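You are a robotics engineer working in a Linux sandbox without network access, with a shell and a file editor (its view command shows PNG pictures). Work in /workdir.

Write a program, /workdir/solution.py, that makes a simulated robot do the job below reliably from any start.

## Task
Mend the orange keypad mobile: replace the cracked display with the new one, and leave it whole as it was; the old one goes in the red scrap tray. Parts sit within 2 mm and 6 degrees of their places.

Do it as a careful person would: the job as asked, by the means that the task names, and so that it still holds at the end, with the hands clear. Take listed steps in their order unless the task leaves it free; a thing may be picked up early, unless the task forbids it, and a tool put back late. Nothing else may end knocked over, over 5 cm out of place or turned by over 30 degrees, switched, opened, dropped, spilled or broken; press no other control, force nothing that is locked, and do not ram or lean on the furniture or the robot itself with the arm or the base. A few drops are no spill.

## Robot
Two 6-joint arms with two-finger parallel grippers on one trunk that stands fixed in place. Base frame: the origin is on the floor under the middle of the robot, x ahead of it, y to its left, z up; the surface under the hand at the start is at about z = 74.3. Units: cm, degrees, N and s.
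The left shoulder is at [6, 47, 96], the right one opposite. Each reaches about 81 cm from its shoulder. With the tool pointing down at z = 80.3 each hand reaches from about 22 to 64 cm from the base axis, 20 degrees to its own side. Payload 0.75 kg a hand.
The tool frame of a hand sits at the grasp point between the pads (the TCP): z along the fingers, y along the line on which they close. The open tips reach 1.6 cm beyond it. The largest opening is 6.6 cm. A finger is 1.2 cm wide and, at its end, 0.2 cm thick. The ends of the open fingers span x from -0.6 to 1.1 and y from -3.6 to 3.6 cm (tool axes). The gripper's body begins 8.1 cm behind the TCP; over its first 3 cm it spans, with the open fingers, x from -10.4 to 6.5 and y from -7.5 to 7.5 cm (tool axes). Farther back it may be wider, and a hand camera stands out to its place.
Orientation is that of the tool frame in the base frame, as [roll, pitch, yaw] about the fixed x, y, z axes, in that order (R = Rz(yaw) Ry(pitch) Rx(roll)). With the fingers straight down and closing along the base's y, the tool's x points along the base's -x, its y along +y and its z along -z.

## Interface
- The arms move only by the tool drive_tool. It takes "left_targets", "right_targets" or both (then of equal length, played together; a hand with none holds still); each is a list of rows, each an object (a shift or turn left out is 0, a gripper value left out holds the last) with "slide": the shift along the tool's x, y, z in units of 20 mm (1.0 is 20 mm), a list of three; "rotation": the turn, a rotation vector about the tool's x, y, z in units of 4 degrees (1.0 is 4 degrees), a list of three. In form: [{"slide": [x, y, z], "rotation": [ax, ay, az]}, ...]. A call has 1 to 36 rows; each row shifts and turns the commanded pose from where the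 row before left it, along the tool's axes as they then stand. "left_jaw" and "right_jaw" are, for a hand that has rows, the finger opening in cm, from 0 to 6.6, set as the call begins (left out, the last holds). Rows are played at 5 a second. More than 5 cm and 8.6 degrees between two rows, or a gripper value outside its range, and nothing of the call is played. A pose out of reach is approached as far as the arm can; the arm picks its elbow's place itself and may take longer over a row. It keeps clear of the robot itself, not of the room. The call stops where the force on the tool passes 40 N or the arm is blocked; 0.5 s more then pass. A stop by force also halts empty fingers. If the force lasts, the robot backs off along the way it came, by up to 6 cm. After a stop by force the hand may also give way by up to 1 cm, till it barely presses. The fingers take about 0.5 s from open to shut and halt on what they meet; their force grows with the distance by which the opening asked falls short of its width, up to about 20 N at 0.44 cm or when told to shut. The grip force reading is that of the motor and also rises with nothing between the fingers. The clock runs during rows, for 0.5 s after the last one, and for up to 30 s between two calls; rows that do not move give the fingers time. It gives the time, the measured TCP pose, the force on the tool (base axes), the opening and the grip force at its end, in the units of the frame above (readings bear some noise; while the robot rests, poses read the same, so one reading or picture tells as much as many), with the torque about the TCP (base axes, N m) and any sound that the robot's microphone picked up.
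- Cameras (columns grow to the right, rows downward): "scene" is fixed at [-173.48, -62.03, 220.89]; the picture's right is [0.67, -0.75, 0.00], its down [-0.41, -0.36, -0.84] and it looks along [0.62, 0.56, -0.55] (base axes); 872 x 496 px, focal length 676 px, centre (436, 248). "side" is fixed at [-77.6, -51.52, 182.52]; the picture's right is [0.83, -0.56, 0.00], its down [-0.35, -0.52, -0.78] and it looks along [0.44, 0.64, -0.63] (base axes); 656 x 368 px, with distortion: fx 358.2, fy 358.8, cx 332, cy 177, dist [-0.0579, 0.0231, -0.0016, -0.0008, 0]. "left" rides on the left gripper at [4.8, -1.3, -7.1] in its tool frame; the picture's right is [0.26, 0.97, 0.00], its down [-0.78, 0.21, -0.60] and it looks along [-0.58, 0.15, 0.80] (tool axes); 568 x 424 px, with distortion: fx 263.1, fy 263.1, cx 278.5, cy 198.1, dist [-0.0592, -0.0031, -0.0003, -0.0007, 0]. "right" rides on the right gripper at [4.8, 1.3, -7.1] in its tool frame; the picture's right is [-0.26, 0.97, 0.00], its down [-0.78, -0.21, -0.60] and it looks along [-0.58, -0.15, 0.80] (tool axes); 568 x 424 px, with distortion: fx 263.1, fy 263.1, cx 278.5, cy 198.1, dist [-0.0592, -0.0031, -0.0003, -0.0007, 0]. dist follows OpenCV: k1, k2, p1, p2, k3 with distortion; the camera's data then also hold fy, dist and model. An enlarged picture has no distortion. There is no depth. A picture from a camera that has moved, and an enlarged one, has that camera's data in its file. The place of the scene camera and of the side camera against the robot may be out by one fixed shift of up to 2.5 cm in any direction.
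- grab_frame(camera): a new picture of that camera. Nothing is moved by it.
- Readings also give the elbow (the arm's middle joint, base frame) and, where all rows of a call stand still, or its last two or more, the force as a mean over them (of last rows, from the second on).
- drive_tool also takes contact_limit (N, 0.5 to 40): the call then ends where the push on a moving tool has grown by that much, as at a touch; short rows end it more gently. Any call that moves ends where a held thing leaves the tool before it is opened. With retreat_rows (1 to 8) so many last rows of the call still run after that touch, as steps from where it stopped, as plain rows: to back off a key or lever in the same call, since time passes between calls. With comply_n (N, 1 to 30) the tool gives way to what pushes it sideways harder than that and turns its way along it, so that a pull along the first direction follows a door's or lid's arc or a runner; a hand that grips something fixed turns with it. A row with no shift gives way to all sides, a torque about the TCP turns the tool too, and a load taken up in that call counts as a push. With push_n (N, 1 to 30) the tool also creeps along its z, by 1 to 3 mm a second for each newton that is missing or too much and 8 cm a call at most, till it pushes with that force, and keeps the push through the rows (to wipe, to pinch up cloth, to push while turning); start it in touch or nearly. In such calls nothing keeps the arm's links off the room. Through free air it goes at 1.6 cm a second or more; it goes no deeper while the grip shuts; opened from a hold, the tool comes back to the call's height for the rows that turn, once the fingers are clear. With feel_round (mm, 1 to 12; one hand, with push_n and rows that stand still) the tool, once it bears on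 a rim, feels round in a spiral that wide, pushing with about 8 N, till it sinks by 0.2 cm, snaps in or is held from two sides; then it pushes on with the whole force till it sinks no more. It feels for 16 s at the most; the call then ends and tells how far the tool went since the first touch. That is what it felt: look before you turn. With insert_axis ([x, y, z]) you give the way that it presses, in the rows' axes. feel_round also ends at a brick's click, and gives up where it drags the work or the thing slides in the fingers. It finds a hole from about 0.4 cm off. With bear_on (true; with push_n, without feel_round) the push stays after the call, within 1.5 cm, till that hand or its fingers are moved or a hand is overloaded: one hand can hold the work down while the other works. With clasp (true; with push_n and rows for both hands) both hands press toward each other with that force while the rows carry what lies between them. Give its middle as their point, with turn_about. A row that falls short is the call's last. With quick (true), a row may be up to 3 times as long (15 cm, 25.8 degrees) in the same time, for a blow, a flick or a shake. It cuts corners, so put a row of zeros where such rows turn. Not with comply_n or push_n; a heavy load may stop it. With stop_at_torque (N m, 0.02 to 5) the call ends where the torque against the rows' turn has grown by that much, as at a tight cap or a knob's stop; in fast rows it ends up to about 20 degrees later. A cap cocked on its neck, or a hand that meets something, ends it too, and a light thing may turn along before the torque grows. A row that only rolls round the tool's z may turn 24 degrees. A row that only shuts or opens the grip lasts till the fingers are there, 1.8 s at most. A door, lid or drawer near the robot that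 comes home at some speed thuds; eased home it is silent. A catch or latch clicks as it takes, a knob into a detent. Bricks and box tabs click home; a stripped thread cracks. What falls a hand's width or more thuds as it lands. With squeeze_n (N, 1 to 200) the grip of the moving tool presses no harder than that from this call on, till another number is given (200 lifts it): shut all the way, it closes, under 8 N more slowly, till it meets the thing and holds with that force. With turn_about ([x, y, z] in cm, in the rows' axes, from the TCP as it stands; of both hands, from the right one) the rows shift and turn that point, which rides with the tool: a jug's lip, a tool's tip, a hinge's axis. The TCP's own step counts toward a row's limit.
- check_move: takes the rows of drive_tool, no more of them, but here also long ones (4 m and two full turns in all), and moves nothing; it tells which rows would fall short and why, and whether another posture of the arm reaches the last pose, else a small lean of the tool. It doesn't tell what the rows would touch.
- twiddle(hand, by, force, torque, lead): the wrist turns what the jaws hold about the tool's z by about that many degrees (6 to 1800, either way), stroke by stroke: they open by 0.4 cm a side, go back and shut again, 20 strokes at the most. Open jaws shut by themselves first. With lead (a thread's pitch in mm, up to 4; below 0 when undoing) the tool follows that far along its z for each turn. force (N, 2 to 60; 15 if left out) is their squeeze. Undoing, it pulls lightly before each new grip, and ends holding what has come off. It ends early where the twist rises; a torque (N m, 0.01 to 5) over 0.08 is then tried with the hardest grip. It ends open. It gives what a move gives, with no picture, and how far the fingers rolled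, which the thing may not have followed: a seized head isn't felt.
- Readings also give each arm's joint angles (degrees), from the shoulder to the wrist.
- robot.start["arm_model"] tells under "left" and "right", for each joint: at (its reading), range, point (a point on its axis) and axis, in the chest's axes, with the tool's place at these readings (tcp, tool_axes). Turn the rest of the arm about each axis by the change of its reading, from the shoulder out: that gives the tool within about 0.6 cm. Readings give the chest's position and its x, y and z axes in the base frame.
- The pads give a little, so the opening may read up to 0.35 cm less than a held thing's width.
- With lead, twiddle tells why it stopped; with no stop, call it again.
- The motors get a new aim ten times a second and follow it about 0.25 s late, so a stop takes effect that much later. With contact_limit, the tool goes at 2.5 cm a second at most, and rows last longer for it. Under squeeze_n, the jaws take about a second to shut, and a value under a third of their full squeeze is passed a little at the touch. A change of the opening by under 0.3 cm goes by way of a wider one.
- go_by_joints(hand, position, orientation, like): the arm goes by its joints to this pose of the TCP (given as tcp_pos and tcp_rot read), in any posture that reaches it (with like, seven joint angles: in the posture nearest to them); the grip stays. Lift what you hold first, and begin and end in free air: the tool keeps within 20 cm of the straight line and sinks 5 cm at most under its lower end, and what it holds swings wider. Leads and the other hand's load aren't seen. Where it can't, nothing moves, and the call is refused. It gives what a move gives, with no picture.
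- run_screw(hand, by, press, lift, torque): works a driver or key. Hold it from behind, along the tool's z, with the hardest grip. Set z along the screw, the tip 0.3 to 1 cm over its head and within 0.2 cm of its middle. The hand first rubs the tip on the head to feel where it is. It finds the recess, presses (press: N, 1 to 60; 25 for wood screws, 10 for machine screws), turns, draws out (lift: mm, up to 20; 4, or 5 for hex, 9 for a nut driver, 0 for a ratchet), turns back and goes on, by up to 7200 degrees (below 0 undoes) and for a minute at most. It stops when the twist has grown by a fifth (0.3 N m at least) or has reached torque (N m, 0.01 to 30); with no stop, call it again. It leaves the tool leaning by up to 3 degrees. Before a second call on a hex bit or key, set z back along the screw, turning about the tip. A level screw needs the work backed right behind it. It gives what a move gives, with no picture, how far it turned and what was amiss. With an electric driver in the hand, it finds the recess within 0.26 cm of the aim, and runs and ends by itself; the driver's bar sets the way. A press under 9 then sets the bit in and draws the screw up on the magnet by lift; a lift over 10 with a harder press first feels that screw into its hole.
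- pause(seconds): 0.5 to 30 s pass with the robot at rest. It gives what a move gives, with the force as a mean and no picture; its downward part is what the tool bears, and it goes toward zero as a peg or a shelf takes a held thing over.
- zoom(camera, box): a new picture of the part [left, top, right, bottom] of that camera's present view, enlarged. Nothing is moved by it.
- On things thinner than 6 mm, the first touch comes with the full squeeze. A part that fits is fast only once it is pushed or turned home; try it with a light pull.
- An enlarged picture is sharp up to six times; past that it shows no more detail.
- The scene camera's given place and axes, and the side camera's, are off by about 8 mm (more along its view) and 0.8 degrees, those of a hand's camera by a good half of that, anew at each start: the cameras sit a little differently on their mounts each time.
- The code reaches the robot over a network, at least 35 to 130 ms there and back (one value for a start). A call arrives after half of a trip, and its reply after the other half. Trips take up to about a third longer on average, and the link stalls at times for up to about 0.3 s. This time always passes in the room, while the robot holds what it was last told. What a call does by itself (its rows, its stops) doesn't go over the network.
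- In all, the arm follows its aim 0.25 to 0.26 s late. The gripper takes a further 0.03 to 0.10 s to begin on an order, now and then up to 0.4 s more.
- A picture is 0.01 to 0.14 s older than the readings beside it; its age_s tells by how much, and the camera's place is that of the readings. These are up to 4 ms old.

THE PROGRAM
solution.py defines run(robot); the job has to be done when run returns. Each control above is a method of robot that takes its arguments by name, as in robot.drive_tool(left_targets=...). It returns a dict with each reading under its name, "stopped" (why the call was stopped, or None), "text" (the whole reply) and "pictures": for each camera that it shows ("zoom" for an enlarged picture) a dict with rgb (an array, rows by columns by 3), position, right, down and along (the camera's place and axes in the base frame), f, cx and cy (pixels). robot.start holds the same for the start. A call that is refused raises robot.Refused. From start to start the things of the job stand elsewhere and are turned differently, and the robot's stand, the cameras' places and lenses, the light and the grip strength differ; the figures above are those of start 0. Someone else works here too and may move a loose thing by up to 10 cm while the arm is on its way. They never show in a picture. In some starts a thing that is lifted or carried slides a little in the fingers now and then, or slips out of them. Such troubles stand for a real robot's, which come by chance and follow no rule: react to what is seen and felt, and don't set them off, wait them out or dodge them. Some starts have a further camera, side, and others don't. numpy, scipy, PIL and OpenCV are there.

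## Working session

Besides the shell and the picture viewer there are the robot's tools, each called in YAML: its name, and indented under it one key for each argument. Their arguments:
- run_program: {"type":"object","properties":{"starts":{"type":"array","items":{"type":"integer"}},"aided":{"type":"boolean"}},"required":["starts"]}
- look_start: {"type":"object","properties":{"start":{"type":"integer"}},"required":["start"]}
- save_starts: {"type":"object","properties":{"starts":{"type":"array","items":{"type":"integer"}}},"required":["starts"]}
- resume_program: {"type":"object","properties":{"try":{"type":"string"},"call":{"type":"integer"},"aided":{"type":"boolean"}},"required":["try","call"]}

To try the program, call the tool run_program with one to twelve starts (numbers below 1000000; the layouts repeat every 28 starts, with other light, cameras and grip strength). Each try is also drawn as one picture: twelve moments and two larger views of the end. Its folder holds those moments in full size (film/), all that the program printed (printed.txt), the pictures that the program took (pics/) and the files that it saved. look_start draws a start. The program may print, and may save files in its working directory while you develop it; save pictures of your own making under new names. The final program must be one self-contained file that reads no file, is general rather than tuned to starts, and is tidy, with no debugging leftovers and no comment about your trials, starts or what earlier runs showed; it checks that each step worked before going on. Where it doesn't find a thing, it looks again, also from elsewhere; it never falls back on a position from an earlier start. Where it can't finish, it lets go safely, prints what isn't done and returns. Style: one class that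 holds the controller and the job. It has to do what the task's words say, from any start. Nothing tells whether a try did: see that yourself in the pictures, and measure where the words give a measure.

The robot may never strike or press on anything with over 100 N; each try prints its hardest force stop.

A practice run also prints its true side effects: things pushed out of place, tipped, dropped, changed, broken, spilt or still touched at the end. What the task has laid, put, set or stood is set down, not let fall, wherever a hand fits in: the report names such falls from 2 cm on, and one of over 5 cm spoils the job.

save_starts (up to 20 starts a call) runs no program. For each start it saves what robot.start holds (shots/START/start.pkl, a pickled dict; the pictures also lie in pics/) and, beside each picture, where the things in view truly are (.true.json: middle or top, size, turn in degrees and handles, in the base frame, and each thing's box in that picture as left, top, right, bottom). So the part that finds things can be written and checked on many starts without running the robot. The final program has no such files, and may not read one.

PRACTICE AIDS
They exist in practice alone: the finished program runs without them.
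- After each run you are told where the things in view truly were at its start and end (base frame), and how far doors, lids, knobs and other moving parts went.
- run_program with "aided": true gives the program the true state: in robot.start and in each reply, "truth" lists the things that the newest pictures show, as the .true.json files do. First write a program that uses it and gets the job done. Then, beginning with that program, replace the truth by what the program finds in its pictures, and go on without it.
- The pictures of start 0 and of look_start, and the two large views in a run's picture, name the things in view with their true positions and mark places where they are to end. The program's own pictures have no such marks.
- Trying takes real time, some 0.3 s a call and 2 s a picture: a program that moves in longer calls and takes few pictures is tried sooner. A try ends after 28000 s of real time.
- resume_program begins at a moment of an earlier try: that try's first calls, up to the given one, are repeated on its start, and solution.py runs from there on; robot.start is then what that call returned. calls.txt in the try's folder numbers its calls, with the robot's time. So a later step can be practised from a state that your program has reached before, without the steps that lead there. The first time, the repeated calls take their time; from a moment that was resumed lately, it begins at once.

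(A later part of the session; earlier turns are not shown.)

```bash
cd /workdir && ls . dev && cat b.sh mk.sh && wc -l dev/*.py && cat dev/head.py dev/vis.py
```

```text
.:
b.sh
d7.pkl
dev
fing.py
fits7.pkl
lay.py
m.png
m2.png
mk.sh
mont.py
pics
plot.py
runs
shots
solution.py
start0
t.py
top.py

dev:
core.py
dbg.py
devbase.py
e1.py
e10.py
e11.py
e12.py
e13.py
e14.py
e15.py
e16.py
e2.py
e3.py
e4.py
e5.py
e6.py
e7.py
e8.py
e9.py
head.py
kin.py
ld.py
lib0.py
model.py
servo0.py
t1.py
vis.py
vis0.py
x.py
# sh b.sh exp.py [rundir ckname]
cat dev/head.py dev/vis.py dev/model.py dev/core.py dev/dbg.py dev/devbase.py > solution.py
if [ -n "$2" ]; then python3 -c "
import pickle,sys,glob
n,s=pickle.load(open(glob.glob('runs/$2*/cks.pkl')[0],'rb'))['$3']; print('STATE=%r'%s); print('resume at call',n,file=sys.stderr)" >> solution.py; else echo "STATE=None" >> solution.py; fi
cat dev/x.py $1 >> solution.py
cat dev/head.py dev/vis.py dev/model.py dev/core.py dev/dbg.py dev/devbase.py dev/ld.py > t.py; cat >> t.py; python3 t.py
  187 dev/core.py
   60 dev/dbg.py
   56 dev/devbase.py
   17 dev/e1.py
   45 dev/e10.py
   37 dev/e11.py
   32 dev/e12.py
   19 dev/e13.py
   15 dev/e14.py
   28 dev/e15.py
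   20 dev/e16.py
   20 dev/e2.py
   16 dev/e3.py
   18 dev/e4.py
   12 dev/e5.py
   23 dev/e6.py
   32 dev/e7.py
   28 dev/e8.py
   12 dev/e9.py
    4 dev/head.py
   26 dev/kin.py
   12 dev/ld.py
   48 dev/lib0.py
   37 dev/model.py
   35 dev/servo0.py
   16 dev/t1.py
  170 dev/vis.py
   41 dev/vis0.py
   57 dev/x.py
 1123 total
from types import SimpleNamespace as NS
import cv2
import numpy as np
from scipy.spatial.transform import Rotation as Ro
from types import SimpleNamespace as NS
inv=np.linalg.inv
def pose(R=None,p=(0,0,0)):
    T=np.eye(4); T[:3,3]=p
    if R is not None: T[:3,:3]=R
    return T
def rotv(v): return cv2.Rodrigues(np.asarray(v,float))[0]
def rz(d): return rotv([0,0,np.radians(d)])
def log_rot(R): return Ro.from_matrix(R).as_rotvec()
def app(T,X): return np.asarray(X,float)@T[:3,:3].T+T[:3,3]
def twist(x): return pose(rotv(np.radians(x[3:])),x[:3])
def untwist(T): return np.r_[T[:3,3],np.degrees(log_rot(T[:3,:3]))]
def unit(v): return v/np.maximum(np.linalg.norm(v,axis=-1,keepdims=True),1e-9)

def picture(p):
    pic=NS(raw=p['rgb'],f=np.array([p['f'],p.get('fy',p['f'])]),c=np.array([p['cx'],p['cy']],float)-0.5,
           k=np.array(p.get('dist',[0]*5),float),size=np.array(p['rgb'].shape[1::-1]),hidden=None)
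    pic.given=pose(Ro.from_matrix(np.array([p['right'],p['down'],p['along']]).T).as_matrix(),p['position'])
    rgb=p['rgb'].astype(np.float32); small=rgb[::3,::3].reshape(-1,3)
    mat=small[(small[:,2]>1.3*small[:,0])&(small[:,1]>1.12*small[:,0])&(small[:,2]>45)]
    gain=COLOURS['mat'][0]/np.median(mat,axis=0) if len(mat)>300 else np.ones(3)
    pic.rgb=rgb*gain.astype(np.float32); pic.gain=gain
    return pic
def project(pic,X):
    z=np.maximum(X[...,2],1e-3); x=X[...,0]/z; y=X[...,1]/z; r2=np.minimum(x*x+y*y,3.0); k=pic.k
    g=1+r2*(k[0]+r2*k[1])
    return np.stack([x*g+2*k[2]*x*y+k[3]*(r2+2*x*x),y*g+k[2]*(r2+2*y*y)+2*k[3]*x*y],-1)*pic.f+pic.c
def rays(pic,uv):
    uv=np.asarray(uv,float); d=np.concatenate([(uv-pic.c)/pic.f,np.ones(uv.shape[:-1]+(1,))],-1)
    for _ in range(6 if pic.k.any() else 0):
        d[...,:2]+=(uv-project(pic,d))/pic.f
    return d
def sample(img,uv):
    uv=uv.astype(np.float32)
    return cv2.remap(img,uv[...,0],uv[...,1],cv2.INTER_LINEAR,borderMode=cv2.BORDER_REPLICATE)

def block(colour,x,y,z,corner=0.05,bevel=0.0,edges='tb',side=None):
    return NS(colour=colour,side=side or colour,lo=np.array([x[0],y[0],z[0]],float),hi=np.array([x[1],y[1],z[1]],float),round=False,corner=corner,bevel=bevel,edges=edges)
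def patch(colour,x,y,z,edges='t'): return block(colour,x,y,(z-0.01,z+0.003),0.02,0,edges)
def disc(colour,x,y,z,r,ry=None,edges='t'):
    ry=ry or r; b=patch(colour,(x-r,x+r),(y-ry,y+ry),z,edges); b.round=True
    return b
def shape(solids,step=0.2):
    P,T,N,B,O=[],[],[],[],[]
    for i,s in enumerate(solids):
        c,h=(s.lo+s.hi)/2,(s.hi-s.lo)/2
        for face in s.edges:
            up=1 if face=='t' else -1; z=c[2]+up*(h[2]-s.bevel)
            if s.round:
                a=np.linspace(0,2*np.pi,max(4,int(np.pi*(h[0]+h[1])/step*1.5)),endpoint=False)
                pts=[((c[0]+h[0]*np.cos(t),c[1]+h[1]*np.sin(t),z),(-h[0]*np.sin(t),h[1]*np.cos(t),0)) for t in a]
            else:
                pts=[]
                for ax in (0,1):
                    half=max(h[ax]-s.corner-0.04,0); n=max(1,int(round(2*half/step)))
                    for t in ((np.arange(n)+.5)/n*2-1)*half:
                        for sg in (1,-1):
                            p=np.array([c[0],c[1],z]); p[ax]+=t; p[1-ax]+=sg*(h[1-ax]-s.bevel)
                            d=np.zeros(3); d[ax]=sg*(1 if ax else -1)
                            pts.append((p,d))
            for p,d in pts: P.append(p); T.append(d); B.append(s.bevel); O.append(i); N.append(up)
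    names=list(COLOURS)
    T=unit(np.array(T,float).reshape(-1,3))
    return NS(solids=solids,lo=np.array([s.lo for s in solids]),hi=np.array([s.hi for s in solids]),round=np.array([s.round for s in solids]),
              colour=np.array([[names.index(s.colour),names.index(s.side)] for s in solids]),P=np.array(P).reshape(-1,3),T=T,bevel=np.array(B),owner=np.array(O,int),
              out=np.cross(T,[0,0,1.0]),up=np.array(N,float))
def cast(scene,d):
    """scene: list of (shape, camera-from-shape). Returns depth, colour index and (part, solid) of the first hit."""
    n=len(d); depth=np.full(n,1e6); colour=np.full(n,-1); part=np.full(n,-1); solid=np.full(n,-1)
    for k,(sh,T) in enumerate(scene):
        o=(-T[:3,3]@T[:3,:3]).astype(np.float32); v=(d@T[:3,:3]).astype(np.float32); v[np.abs(v)<1e-7]=1e-7
        a=(sh.lo.min(0)-o)/v; b=(sh.hi.max(0)-o)/v
        idx=np.flatnonzero(np.minimum(a,b).max(1)<=np.maximum(a,b).min(1))
        if not len(idx): continue
        v=v[idx]; t0=np.full((len(idx),len(sh.lo)),-1e9,np.float32); t1=-t0
        for ax in range(3):
            a=(sh.lo[:,ax]-o[ax]).astype(np.float32)/v[:,ax,None]; b=(sh.hi[:,ax]-o[ax]).astype(np.float32)/v[:,ax,None]
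            near=np.minimum(a,b); t0=np.maximum(t0,near); t1=np.minimum(t1,np.maximum(a,b))
        hit=(t0<=t1)&(t0>0); wall=(t0>near).astype(int)
        r=sh.round
        if r.any():
            q=(o[:2]+t0[:,r,None]*v[:,None,:2]-(sh.lo+sh.hi)[r,:2]/2)/((sh.hi-sh.lo)[r,:2]/2)
            hit[:,r]&=(q*q).sum(-1)<=1
        t0=np.where(hit,t0-1e-5*np.arange(len(sh.lo)),1e6); j=t0.argmin(1); t=t0[np.arange(len(j)),j]
        m=t<depth[idx]-1e-4; idx=idx[m]; depth[idx]=t[m]; colour[idx]=sh.colour[j[m],wall[m,j[m]]]; part[idx]=k; solid[idx]=j[m]
    return depth,colour,part,solid
def contrast_table():
    c=np.array([v[0] for v in COLOURS.values()],float); s=np.array([v[1] for v in COLOURS.values()])
    W=np.zeros((len(c),len(c),3)); Q=np.zeros((len(c),len(c)))
    for i in range(len(c)):
        for j in range(len(c)):
            if i!=j:
                S=14**2*np.eye(3)+s[i]**2*np.outer(c[i],c[i])+s[j]**2*np.outer(c[j],c[j])
                w=np.linalg.solve(S,c[i]-c[j]); Q[i,j]=np.sqrt(w@(c[i]-c[j])); W[i,j]=w/Q[i,j]**2
    return W,Q
def visible_edges(pic,scene,moving,gap=1.6):
    """Edge points of the moving members of the scene that part two colours in this view (camera frame)."""
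    X,Tn,key=[],[],[]
    for k in moving:
        sh,T=scene[k]
        if not len(sh.P): continue
        P=app(T,sh.P); t=sh.T@T[:3,:3].T; outw=sh.out@T[:3,:3].T+sh.up[:,None]*T[:3,2]
        side=unit(np.cross(t,P)); side*=np.sign((side*outw).sum(1))[:,None]
        X.append(P+side*sh.bevel[:,None]); Tn.append(t); key.append(np.c_[np.full(len(P),k),sh.owner,np.arange(len(P))])
    X,Tn,key=np.vstack(X),np.vstack(Tn),np.vstack(key)
    uv=project(pic,X)
    ok=(X[:,2]>2)&(uv>4).all(1)&(uv<pic.size-5).all(1)&((X[:,:2]**2).sum(1)<2.4*X[:,2]**2)
    if pic.hidden is not None:
        i=np.clip(uv.round().astype(int),0,pic.size-1); ok&=pic.hidden[i[:,1],i[:,0]]==0
    X,Tn,key,uv=X[ok],Tn[ok],key[ok],uv[ok]
    t=unit(project(pic,X+0.01*Tn)-uv); n=np.c_[-t[:,1],t[:,0]]
    off=np.array([-gap,gap])
    d=rays(pic,(uv[:,None]+n[:,None]*off[:,None]).reshape(-1,2))
    depth,colour,part,solid=[a.reshape(-1,2) for a in cast(scene,d)]
    own=(part==key[:,:1])&(solid==key[:,1:2])&(np.abs(depth-X[:,2:])<0.5)
    ok=own.any(1)&(depth.min(1)>X[:,2]-0.5)&(colour.min(1)>=0)&(colour[:,0]!=colour[:,1])
    front=(~own)&(depth<X[:,2:]-0.25)
    ok&=~front.any(1)
    quality=CONTRAST[1][colour[:,1],colour[:,0]]; ok&=quality>1.3
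    return NS(X=X[ok],uv=uv[ok],n=n[ok],t=t[ok],w=CONTRAST[0][colour[ok,1],colour[ok,0]].astype(np.float32),key=key[ok],colour=colour[ok],quality=quality[ok],T=Tn[ok])
def responses(pic,e,reach):
    off=np.arange(-reach-2,reach+2.01,0.5)
    uv=e.uv[:,None]+e.n[:,None]*off[:,None]
    prof=sum(sample(pic.rgb,uv+e.t[:,None]*s) for s in (-1,0,1))/3
    prof=(prof*e.w[:,None]).sum(2)
    g=(prof[:,8:]-prof[:,:-8])*0.3+(prof[:,6:-2]-prof[:,2:-6])*0.7
    return off[4:-4],g
def edge_offsets(pic,e,reach):
    off,g=responses(pic,e,reach)
    peak=(g[:,1:-1]>=g[:,:-2])&(g[:,1:-1]>g[:,2:])&(g[:,1:-1]>0.16)
    score=np.where(peak,np.minimum(g[:,1:-1],0.9)*np.exp(-0.7*(off[1:-1]/reach)**2),0)
    k=score.argmax(1); i=np.arange(len(k)); a,b,c=g[i,k],g[i,k+1],g[i,k+2]
    return off[k+1]+0.25*(a-c)/np.minimum(a-2*b+c,-1e-6),score[i,k]>0,b
def edge_jacobian(pic,e,T):
    """Pixels along each edge's normal for 1 cm or 1 degree of the frame T (camera from frame)."""
    arm=e.X-T[:3,3]; moves=[np.tile(T[:3,i],(len(arm),1)) for i in range(3)]+[np.cross(T[:3,i],arm)*np.pi/180 for i in range(3)]
    return np.stack([((project(pic,e.X+1e-3*m)-e.uv)*e.n).sum(1)*1e3 for m in moves],1)
def moved(scene,moving,D): return [(s,D@T if k in moving else T) for k,(s,T) in enumerate(scene)]
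def refine(pic,scene,moving,T0,sigma,reaches=(5,3,2,2)):
    """Fit the frame T0 (camera from frame), with which the moving members go, to the picture's edges."""
    T=T0.copy(); prior=np.diag(1/np.asarray(sigma,float)**2); out=NS(T=T,share=0.0,n=0,cov=inv(prior),rms=9.0)
    for reach in reaches:
        e=visible_edges(pic,moved(scene,moving,T@inv(T0)),moving)
        if len(e.X)<8: return out
        r,found,strength=edge_offsets(pic,e,reach); J=edge_jacobian(pic,e,T)
        x0=untwist(inv(T0)@T); x=np.zeros(6)
        for scale in (reach,reach/2,max(reach/4,0.6),max(reach/5,0.6)):
            w=found*np.minimum(strength,0.7)/0.7/(1+((r-J@x)/scale)**2)**2/1.2**2
            H=J.T@(J*w[:,None])+prior; x=np.linalg.solve(H,J.T@(w*r)-prior@x0)
        T=T@twist(x); res=r-J@x; good=found&(np.abs(res)<1.0)
        out=NS(T=T,share=good.mean(),n=int(good.sum()),cov=inv(H),rms=float(np.sqrt(np.mean(res[good]**2))) if good.any() else 9.0,e=e,res=res,good=good,found=found,r=r)
    return out
def search(pic,scene,moving,T0,span,turns=(0,),keep=1):
    """Best shifts (along the frame's x and y, up to span cm) and turns about its z, by summed edge contrast."""
    e=visible_edges(pic,scene,moving)
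    if len(e.X)<8: return [T0]
    pick=np.linspace(0,len(e.X)-1,min(len(e.X),260)).astype(int)
    L,D,w=app(inv(T0),e.X[pick]),e.T[pick]@T0[:3,:3],e.w[pick]
    px_cm=pic.f[0]/np.median(e.X[:,2]); blur=float(np.clip(max(np.max(span),0.1)*px_cm/9,1.2,5.0)); step=blur*1.2/px_cm
    img=cv2.GaussianBlur(pic.rgb,(0,0),blur*0.6)
    gx,gy=[np.arange(-np.ceil(s/step),np.ceil(s/step)+1)*step for s in np.broadcast_to(span,2)]
    shifts=np.stack(np.meshgrid(gx,gy,[0.0]),-1).reshape(-1,3); found=[]
    for turn in turns:
        R=rz(turn); X=app(T0,(L@R.T)[None]+shifts[:,None]); uv=project(pic,X)
        mid=app(T0,L@R.T); t=unit(project(pic,mid+0.01*D@R.T@T0[:3,:3].T)-project(pic,mid)); n=np.c_[-t[:,1],t[:,0]]*blur
        g=((sample(img,uv+n)-sample(img,uv-n))*w).sum(2)
        score=np.clip(g,-0.1,0.5).mean(1); k=score.argmax()
        found.append((score[k],T0@pose(R,shifts[k])))
    found.sort(key=lambda a:-a[0])
    return [T for _,T in found[:keep]]
```

```bash
cd /workdir && cat dev/model.py dev/core.py
```

```text
COLOURS={'mat':((80,130,168),.25),'metal':((170,165,163),.35),'red':((170,38,38),.3),'orange':((250,125,52),.15),'stripe':((205,90,38),.03),
 'black':((42,40,42),.3),'dark':((80,81,82),.25),'grey':((145,145,148),.12),'yellow':((250,195,50),.2),'lens':((80,72,62),.3),'white':((215,216,210),.12),
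 'oval':((146,149,140),.05),'sheet':((145,141,130),.12),'green':((50,150,75),.2),'navy':((45,70,108),.25),'flex':((215,132,50),.2),'gold':((225,210,110),.2),
 'cell':((43,97,66),.2),'wall':((80,115,145),.4),'shade':((58,58,60),.45),'cell side':((25,55,38),.45),'pad':((160,125,50),.3)}
CONTRAST=contrast_table()
def pair(a,b): return [(a,b),(-b,-a)]
JIG=shape([block('mat',(-60,60),(-60,60),(-3,-2),edges=''),block('wall',(-8.79,8.79),(-3.79,3.79),(-2,-0.06),edges=''),
  block('metal',(-8.8,8.8),(-3.8,3.8),(-0.06,0),0.5,edges='t'),disc('yellow',-4,-3.3,0.04,0.39)]
  +[block('red',x,(-2.2,2.2),(0,0.7),0.1,0.08,'t') for x in pair(6.63,7.59)]
  +[block('red',x,y,(0,0.45),0.1,0.08,'t') for x in pair(5.2,6.2) for y in pair(2.7,3.2)]
  +[block('dark',(-6.6,6.6),(-2.7,2.7),(0.12,0.3),0.45,0.08,'b'),block('dark',(-6.6,-2.5),(-2.7,2.7),(0.3,0.9),0.45,0,'t'),
    block('dark',(-2.5,0.57),(-2.25,2.25),(0.3,0.9),edges=''),block('dark',(5.83,6.6),(-2.7,2.7),(0.3,0.9),0.45,0,'t')]
  +[block('dark',(5,6.1),y,(0.3,0.9),0.05,0,'t') for y in pair(2.13,2.7)]
  +[patch('white',(-5.73,0.3),(-2.12,2.12),0.9)]
  +[disc('oval',-5.18+0.958*i,y,0.905,0.3,0.42) for i in range(6) for y in (-1.26,0,1.26)])
def display(face,marks):
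    return shape([block('white',(-2.6,2.6),(-2.1,2.1),(0.15,0.54),edges='t',side='shade'),patch(face,(-2.49,2.49),(-1.99,1.99),0.55,'t' if face!='white' else ''),
      patch('flex',(-2.6,-0.8),(-1,1),0.56),patch('dark',(-1.28,-0.93),(-0.78,0.78),0.6)]+marks)
OLD=display('sheet',[]); NEW=display('white',[disc('green',1.6,0,0.56,0.4)])
BOARD=shape([block('navy',(-6.2,6.2),(-2.35,2.35),(0,0.1),edges='t'),block('metal',(0.33,2.11),(-1.54,1.54),(0.1,0.42),edges='t')]
  +[patch('pad',(-0.7,-0.28),(y-0.14,y+0.14),0.14) for y in (-0.2,-0.7,-1.2)])
FRAME=shape([block('grey',(-6.15,6.15),y,(0.67,1.13),0.0,edges='t') for y in pair(2.1,2.7)]
  +[block('grey',x,(-2.25,2.25),(0.67,1.15),0.0,edges='t') for x in pair(5.9,6.6)]
  +[block('grey',x,(-2.1,2.1),(0.67,1.15),edges='t',side='shade') for x in ((-5.95,-5.53),(-0.15,0.23),(2.21,2.6),(4.17,4.57),(5.83,5.95))]
  +[block('grey',x,y,(0.67,1.15),edges='t',side='shade') for x,half in (((-5.55,-0.1),2.03),((0.18,2.25),1.64),((2.56,4.2),1.53),((4.53,5.87),0.63)) for y in pair(half,2.12)]
  +[block('grey',x,(-2.7,2.7),(0.57,1.14),0.45,edges='') for x in pair(5.9,6.45)]
  +[block('grey',(-2.45,4.95),y,(0,0.67),edges='b') for y in pair(2.4,2.7)]
  +[block('grey',x,(-2.4,2.4),(1.15,1.42),edges='') for x in pair(6.0,6.3)])
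BATTERY=shape([block('cell',(-2.69,2.67),(-2,2),(0.3,1.0),0.1,0.05,'t'),patch('white',(1.65,2.53),(-1.92,1.92),1.08)],0.13)
SPEAKER=shape([block('dark',(-0.77,0.77),(-1.52,1.52),(0.3,0.97),0.05,0.03,'t'),disc('white',0.01,0,1.07,0.55,1.17),disc('dark',0.01,0,1.1,0.35,0.885)])
CAMERA=shape([block('gold',(-0.61,0.61),(-0.605,0.605),(0.3,0.97),0.05,0.0,'t','shade'),disc('lens',0,0,1.04,0.42)],0.12)
COVER=shape([block('orange',(-6.6,6.6),(-2.7,2.7),(0.05,0.9),0.45,0.08),disc('lens',5.2,0,0.92,0.55)]
  +[patch('stripe',(-5.29+.54*k,-5.07+.54*k),(-1.66,1.66),0.91) for k in range(10)]
  +[disc('lens',x,y,0.9,0.1,edges='') for x in (2.93,3.35,3.77) for y in np.arange(-2.5,3)*.51])
SHAPES=dict(old=OLD,new=NEW,board=BOARD,frame=FRAME,battery=BATTERY,speaker=SPEAKER,camera=CAMERA,cover=COVER)
SEATS=dict(old=(3.2,0,.3),new=(3.2,0,.3),board=(0,0,.9),frame=(0,0,.33),battery=(-2.82,0,1),speaker=(3.38,0,1),camera=(5.2,0,1),cover=(0,0,1.5))
GRIPS=dict(old=(0,.2,4.2),new=(0,.2,4.2),board=(1.2,.28,3.08),frame=(0,.6,5.4),battery=(0,.72,4),speaker=(0,.72,3),camera=(0,.72,1.2),cover=(0,.4,5.4))
JOINTS=[0,1,3,4,5,6]
TIP=pose(None,(0,0,1.6))
def chain(model,chest):
    return NS(q0=np.array(model['at'])[JOINTS],point=np.array(model['point'])[JOINTS]+chest,axis=unit(np.array(model['axis'])[JOINTS]),
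              tool=pose(Ro.from_matrix(np.array(model['tool_axes']).T).as_matrix(),np.array(model['tcp'])+chest),range=np.array(model['range'])[JOINTS])
def forward(c,q,jacobian=False):
    T=np.eye(4); axes,points=[],[]
    for a,p,d in zip(c.axis,c.point,np.radians(q-c.q0)):
        axes.append(T[:3,:3]@a); points.append(app(T,p)); R=rotv(a*d); T=T@pose(R,p-R@p)
    T=T@c.tool
    if not jacobian: return T
    return T,np.vstack([np.cross(axes,T[:3,3]-points).T*np.pi/180,np.array(axes).T])
def gap(A,B):
    """Shift (cm) and turn (degrees) from pose A to pose B, in their common frame."""
    return np.r_[B[:3,3]-A[:3,3],np.degrees(cv2.Rodrigues(B[:3,:3]@A[:3,:3].T)[0].ravel())]
def inverse(c,T,q):
    q=np.array(q,float); w=np.array([1,1,1,.35,.35,.35])
    for _ in range(60):
        A,J=forward(c,q,True); e=gap(A,T)*w; J=J*w[:,None]
        if np.abs(e).max()<1e-4: break
        dq=np.linalg.solve(J.T@J+1e-5*np.eye(6),J.T@e); q+=dq*min(1,15/np.abs(dq).max())
        q[2]=max(q[2],13.0)
    return q
def between(A,B,u):
    g=gap(A,B); return pose(rotv(np.radians(g[3:])*u)@A[:3,:3],A[:3,3]+g[:3]*u)
def finger_edges(width):
    X,T=[],[]
    for s in (1,-1):
        y=width/2
        for a,b,n in (((.49,y,0),(-.49,y,0),14),((1.12,y+1.47,-3),(.49,y+.21,0),12),((-.49,y,0),(-1.55,y+.3,-3),12)):
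            a,b=np.array(a)*[1,s,1],np.array(b)*[1,s,1]
            X+=[a+(b-a)*u for u in np.linspace(.1,.9,n)]; T+=[unit(b-a)*s]*n
    return np.array(X),np.array(T)
def finger_mask(pic,camera_from_tip,width):
    mask=np.zeros(pic.size[::-1],np.uint8)
    near=np.array([(.49,0,0),(-.49,0,0),(.49,.21,0),(-.49,.21,0),(1.4,1.9,-4.2),(1.4,.3,-4.2),(-1.95,.4,-4.2),(-1.95,1.9,-4.2)])
    far=np.array([(1.4,1.9,-4.2),(1.4,.3,-4.2),(-1.95,.4,-4.2),(-1.95,1.9,-4.2),(2.6,.2,-5.3),(2.6,3.2,-5.3),(2.6,.2,-8),(2.6,3.2,-8),(-3.3,.4,-8),(-3.3,3.2,-8)])
    for s in (1,-1):
        for body in (near,far):
            X=app(camera_from_tip,(body+[0,width/2,0])*[1,s,1]); X[:,2]=np.maximum(X[:,2],0.8)
            cv2.fillConvexPoly(mask,cv2.convexHull(np.clip(project(pic,X),-4000,4000).round().astype(np.int32)),1)
    return cv2.dilate(mask,np.ones((9,9),np.uint8))

SAG=np.array([0,-1.3,-0.45,0,-0.1,0]); PLAY=np.array([.2,.95,.5,.35,.35,.25])
class Base:
    def __init__(self,robot):
        self.robot=robot; start=robot.start; self.arms={}
        for i,side in enumerate(('left','right')):
            arm=NS(side=side,chain=chain(start['arm_model'][side],np.array([0,0,96.0])),slot=4+9*i,held=None,last_fix=None,sag=SAG.copy())
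            self.arms[side]=arm
        self.read(start)
        for arm in self.arms.values():
            arm.aim=arm.read.copy(); pic=picture(start['pictures'][arm.side]); arm.mount=inv(arm.read@TIP)@pic.given; arm.lens=NS(f=pic.f,c=pic.c,k=pic.k,size=pic.size)
        self.x=np.zeros(22); self.P=np.diag(np.r_[2,2,.5,6,np.tile([.3,.5,.7,1.5,1.5,3,.2,.2,.2],2)]**2)
        self.parts={}
    def read(self,reply):
        self.reply=reply
        for side,arm in self.arms.items():
            arm.read=pose(Ro.from_euler('xyz',reply[side+'_tcp_rot'],degrees=True).as_matrix(),reply[side+'_tcp_pos'])
            arm.q=inverse(arm.chain,arm.read,np.array(reply[side+'_joint angles'])[JOINTS])
            arm.width=reply[side+'_grip_width']; arm.force=np.array(reply[side+'_force'])
            if arm.held: self.parts[arm.held].T=self.tip(arm)@arm.grasp
    def bench(self,x=None):
        x=self.x if x is None else x
        return pose(rz(x[3]),x[:3])
    def tip(self,arm,q=None,x=None):
        x=self.x if x is None else x; k=arm.slot
        return inv(self.bench(x))@pose(None,x[k+6:k+9])@forward(arm.chain,(arm.q if q is None else q)+x[k:k+6])@TIP
    def joints(self,arm,T,q=None):
        k=arm.slot; dq=self.x[k:k+6]
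        return inverse(arm.chain,pose(None,-self.x[k+6:k+9])@self.bench()@T@inv(TIP),(arm.q if q is None else q)+dq)-dq
    def play(self,arm,aims,jaw=None,**options):
        rows=[]
        for T in aims:
            d=untwist(inv(arm.aim)@T); n=int(max(np.linalg.norm(d[:3])/4.5,np.linalg.norm(d[3:])/8))+1; A=arm.aim
            for i in range(n):
                B=between(A,T,(i+1)/n); d=untwist(inv(arm.aim)@B); arm.aim=B
                rows.append({'slide':(d[:3]/2).tolist(),'rotation':(d[3:]/4).tolist()})
        if jaw is not None: options[arm.side+'_jaw']=float(jaw)
        for i in range(0,len(rows),36):
            self.read(self.robot.drive_tool(**{arm.side+'_targets':rows[i:i+36]},**options))
            reset='now the measured' in self.reply['text']
            if reset: arm.aim=arm.read.copy()
            self.note(arm,'play')
            if reset or self.reply['stopped']: return False
        return True
    def note(self,arm,tag): pass
    def glide(self,arm,goals,step=1.5,jaw=None,**options):
        q,A,aims=arm.q,self.tip(arm),[]; path=[]
        for T in goals:
            g=gap(A,T); n=int(max(np.linalg.norm(g[:3])/step,np.linalg.norm(g[3:])/7))+1
            for i in range(n):
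                q=self.joints(arm,between(A,T,(i+1)/n),q); path.append(q)
                if q[2]<20 or q[1]>arm.chain.range[1,1]-2: raise RuntimeError('out of reach')
            A=T
        q=arm.q
        for i,nxt in enumerate(path):
            lead=arm.sag+PLAY*np.clip((nxt-q)/0.08,-1,1)
            if i==0 and len(path)>1: aims.append(forward(arm.chain,q+lead))
            aims.append(forward(arm.chain,nxt+lead)); q=nxt
        return self.play(arm,aims,jaw,**options)
    def fly(self,arm,T):
        q=self.joints(arm,T); A=forward(arm.chain,q+arm.sag*0.7)
        self.read(self.robot.go_by_joints(hand=arm.side,position=A[:3,3].tolist(),orientation=Ro.from_matrix(A[:3,:3]).as_euler('xyz',degrees=True).tolist()))
        arm.aim=A; self.note(arm,'fly')
    def command(self,arm,q):
        A=forward(arm.chain,q)
        self.read(self.robot.go_by_joints(hand=arm.side,position=A[:3,3].tolist(),orientation=Ro.from_matrix(A[:3,:3]).as_euler('xyz',degrees=True).tolist(),like=np.insert(q,2,0).tolist()))
        arm.aim=A; self.note(arm,'command')
    def jaws(self,arm,width,rows=2,**options): self.play(arm,[arm.aim]*rows,width,**options)
    def snap(self,arm,box=None):
        r=self.robot.grab_frame(camera=arm.side) if box is None else self.robot.zoom(camera=arm.side,box=[int(v) for v in box])
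        pic=picture(r['pictures'][arm.side if box is None else 'zoom']); self.lasttruth=r.get('truth')
        pic.hidden=finger_mask(pic,inv(arm.mount),arm.width)
        return pic
    def calibrate(self,arm):
        shots=[]
        for width in (2.5,6.6):
            self.jaws(arm,width,3); shots.append((self.snap(arm,(130,50,440,280)),arm.width))
        names=list(COLOURS); w=CONTRAST[0][names.index('mat'),names.index('black')].astype(np.float32)
        M=arm.mount.copy()
        for reach in (45,25,12,6,3,3):
            rows,offs=[],[]
            for pic,width in shots:
                X,T=finger_edges(width); C=inv(M); X=app(C,X); uv=project(pic,X); t=unit(project(pic,X+.01*T@C[:3,:3].T)-uv)
                e=NS(X=X,uv=uv,t=t,n=np.c_[-t[:,1],t[:,0]],w=np.tile(w,(len(X),1)))
                r,found,_=edge_offsets(pic,e,reach); found&=((uv>3)&(uv<pic.size-4)).all(1)
                rows.append(edge_jacobian(pic,e,C)[found,:3]); offs.append(r[found])
            J,r=np.vstack(rows),np.concatenate(offs); x=np.zeros(3)
            for scale in (reach,reach/2,reach/4,reach/4):
                wt=1/(1+((r-J@x)/scale)**2)**2; x=np.linalg.solve(J.T@(J*wt[:,None])+np.eye(3),J.T@(wt*r))
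            M[:3,3]-=x
        share=np.sum(np.abs(r-J@x)<1.2)/(2*len(X))
        self.say('mount',arm.side,M[:3,3],M[:3,3]-arm.mount[:3,3],share)
        arm.mount=M
        return share>0.5
    def say(self,*a): print(*a)
    def scene(self,C): return [(JIG,C)]+[(p.shape,C@p.T) for p in self.parts.values()]
    def fix(self,arm,pic,fixed,span=0.0):
        """Measure where the camera is from the jig and the parts named, and update the arm's calibration."""
        k=arm.slot; now=self.tip(arm)
        if arm.last_fix is not None:
            g=gap(arm.last_fix,now); way=np.linalg.norm(g[:3])+np.linalg.norm(g[3:])/3
            i=np.arange(k+3,k+9); self.P[i,i]+=np.r_[[.03]*3,[.012]*3]**2*(way+.3)*(1+way/15)
        C0=inv(now@arm.mount); moving=[0]+[i+1 for i,n in enumerate(self.parts) if n in fixed]
        view=lambda x:inv(self.tip(arm,x=x)@arm.mount)
        C=C0
        if span:
            fits=[]
            for dz in ((0,) if span<1 else (-1,-.5,0,.5,1)):
                C=C0@pose(None,(0,0,dz)); C=search(pic,self.scene(C),moving,C,span,(0,) if span<1 else (-6,-3,0,3,6))[0]
                fits.append(refine(pic,self.scene(C),moving,C,[.5,.5,.5,2,2,2],(6,4,3,2)))
            fit=max(fits,key=lambda f:f.n)
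        else: fit=refine(pic,self.scene(C),moving,C,[.3,.3,.3,1,1,1],(6,3,2))
        self.shown(pic,[fit],'fix')
        if fit.n<40 or fit.share<0.5: return None
        x=self.x.copy()
        for _ in range(2):
            h=lambda x:untwist(inv(fit.T)@view(x)); r=h(x)
            H=np.stack([(h(x+1e-3*d)-r)*1e3 for d in np.eye(len(x))],1)
            K=self.P@H.T@inv(H@self.P@H.T+fit.cov+np.diag([.008]*3+[.04]*3)**2); x=self.x+K@(-r-H@(self.x-x))
        self.x=x; self.P=self.P-K@H@self.P; arm.last_fix=self.tip(arm)
        if arm.held: self.parts[arm.held].T=self.tip(arm)@arm.grasp
        self.say('fix',arm.side,'share %.2f n %d'%(fit.share,fit.n),'jump',gap(now,arm.last_fix).round(2),'tip',arm.last_fix[:3,3].round(2))
        return fit
    def shown(self,pic,fits,tag): pass
    def view(self,arm): return inv(self.tip(arm)@arm.mount)
    def closeup(self,arm,points,margin=14):
        uv=project(arm.lens,app(self.view(arm),points)); size=arm.lens.size
        lo,hi=np.clip(uv.min(0)-margin,0,size),np.clip(uv.max(0)+margin,0,size)
        half=np.minimum(max((hi-lo)/size/2)*size,size/2); half=np.maximum(half,size/8)
        mid=np.clip((lo+hi)/2,half,size-half)
        return self.snap(arm,np.r_[mid-half,mid+half])
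    def corners(self,name,T=None,pad=0.0):
        p=self.parts[name]; lo,hi=p.shape.lo.min(0)-[pad,pad,0],p.shape.hi.max(0)+[pad,pad,0]
        return app(p.T if T is None else T,[(x,y,z) for x in (lo[0],hi[0]) for y in (lo[1],hi[1]) for z in (lo[2],hi[2])])
    def measure(self,arm,pic,name,sigma,span=0.0,turns=(0,),reaches=(6,4,2)):
        part=self.parts[name]; C=self.view(arm); k=[1+list(self.parts).index(name)]; scene=self.scene(C); T0=T=C@part.T
        if span: T=search(pic,scene,k,T0,span,turns)[0]
        fit=refine(pic,moved(scene,k,T@inv(T0)),k,T,sigma,reaches); fit.pose=inv(C)@fit.T
        self.shown(pic,[fit],name); self.say('   see',name,'share %.2f n %d'%(fit.share,fit.n),'at',untwist(fit.pose).round(2),'jump',untwist(inv(part.T)@fit.pose).round(2))
        return fit
    def seated(self): return [n for n,p in self.parts.items() if p.state=='seated']
def grip_pose(sign,tilt,p):
    """Fingers down, closing along y, leaning by tilt with the camera on the upper (sign * x) side."""
    c,s=np.cos(np.radians(tilt)),np.sin(np.radians(tilt))
    return pose(np.array([[sign*c,0,sign*s],[0,-sign,0],[s,0,-c]]),p)
```

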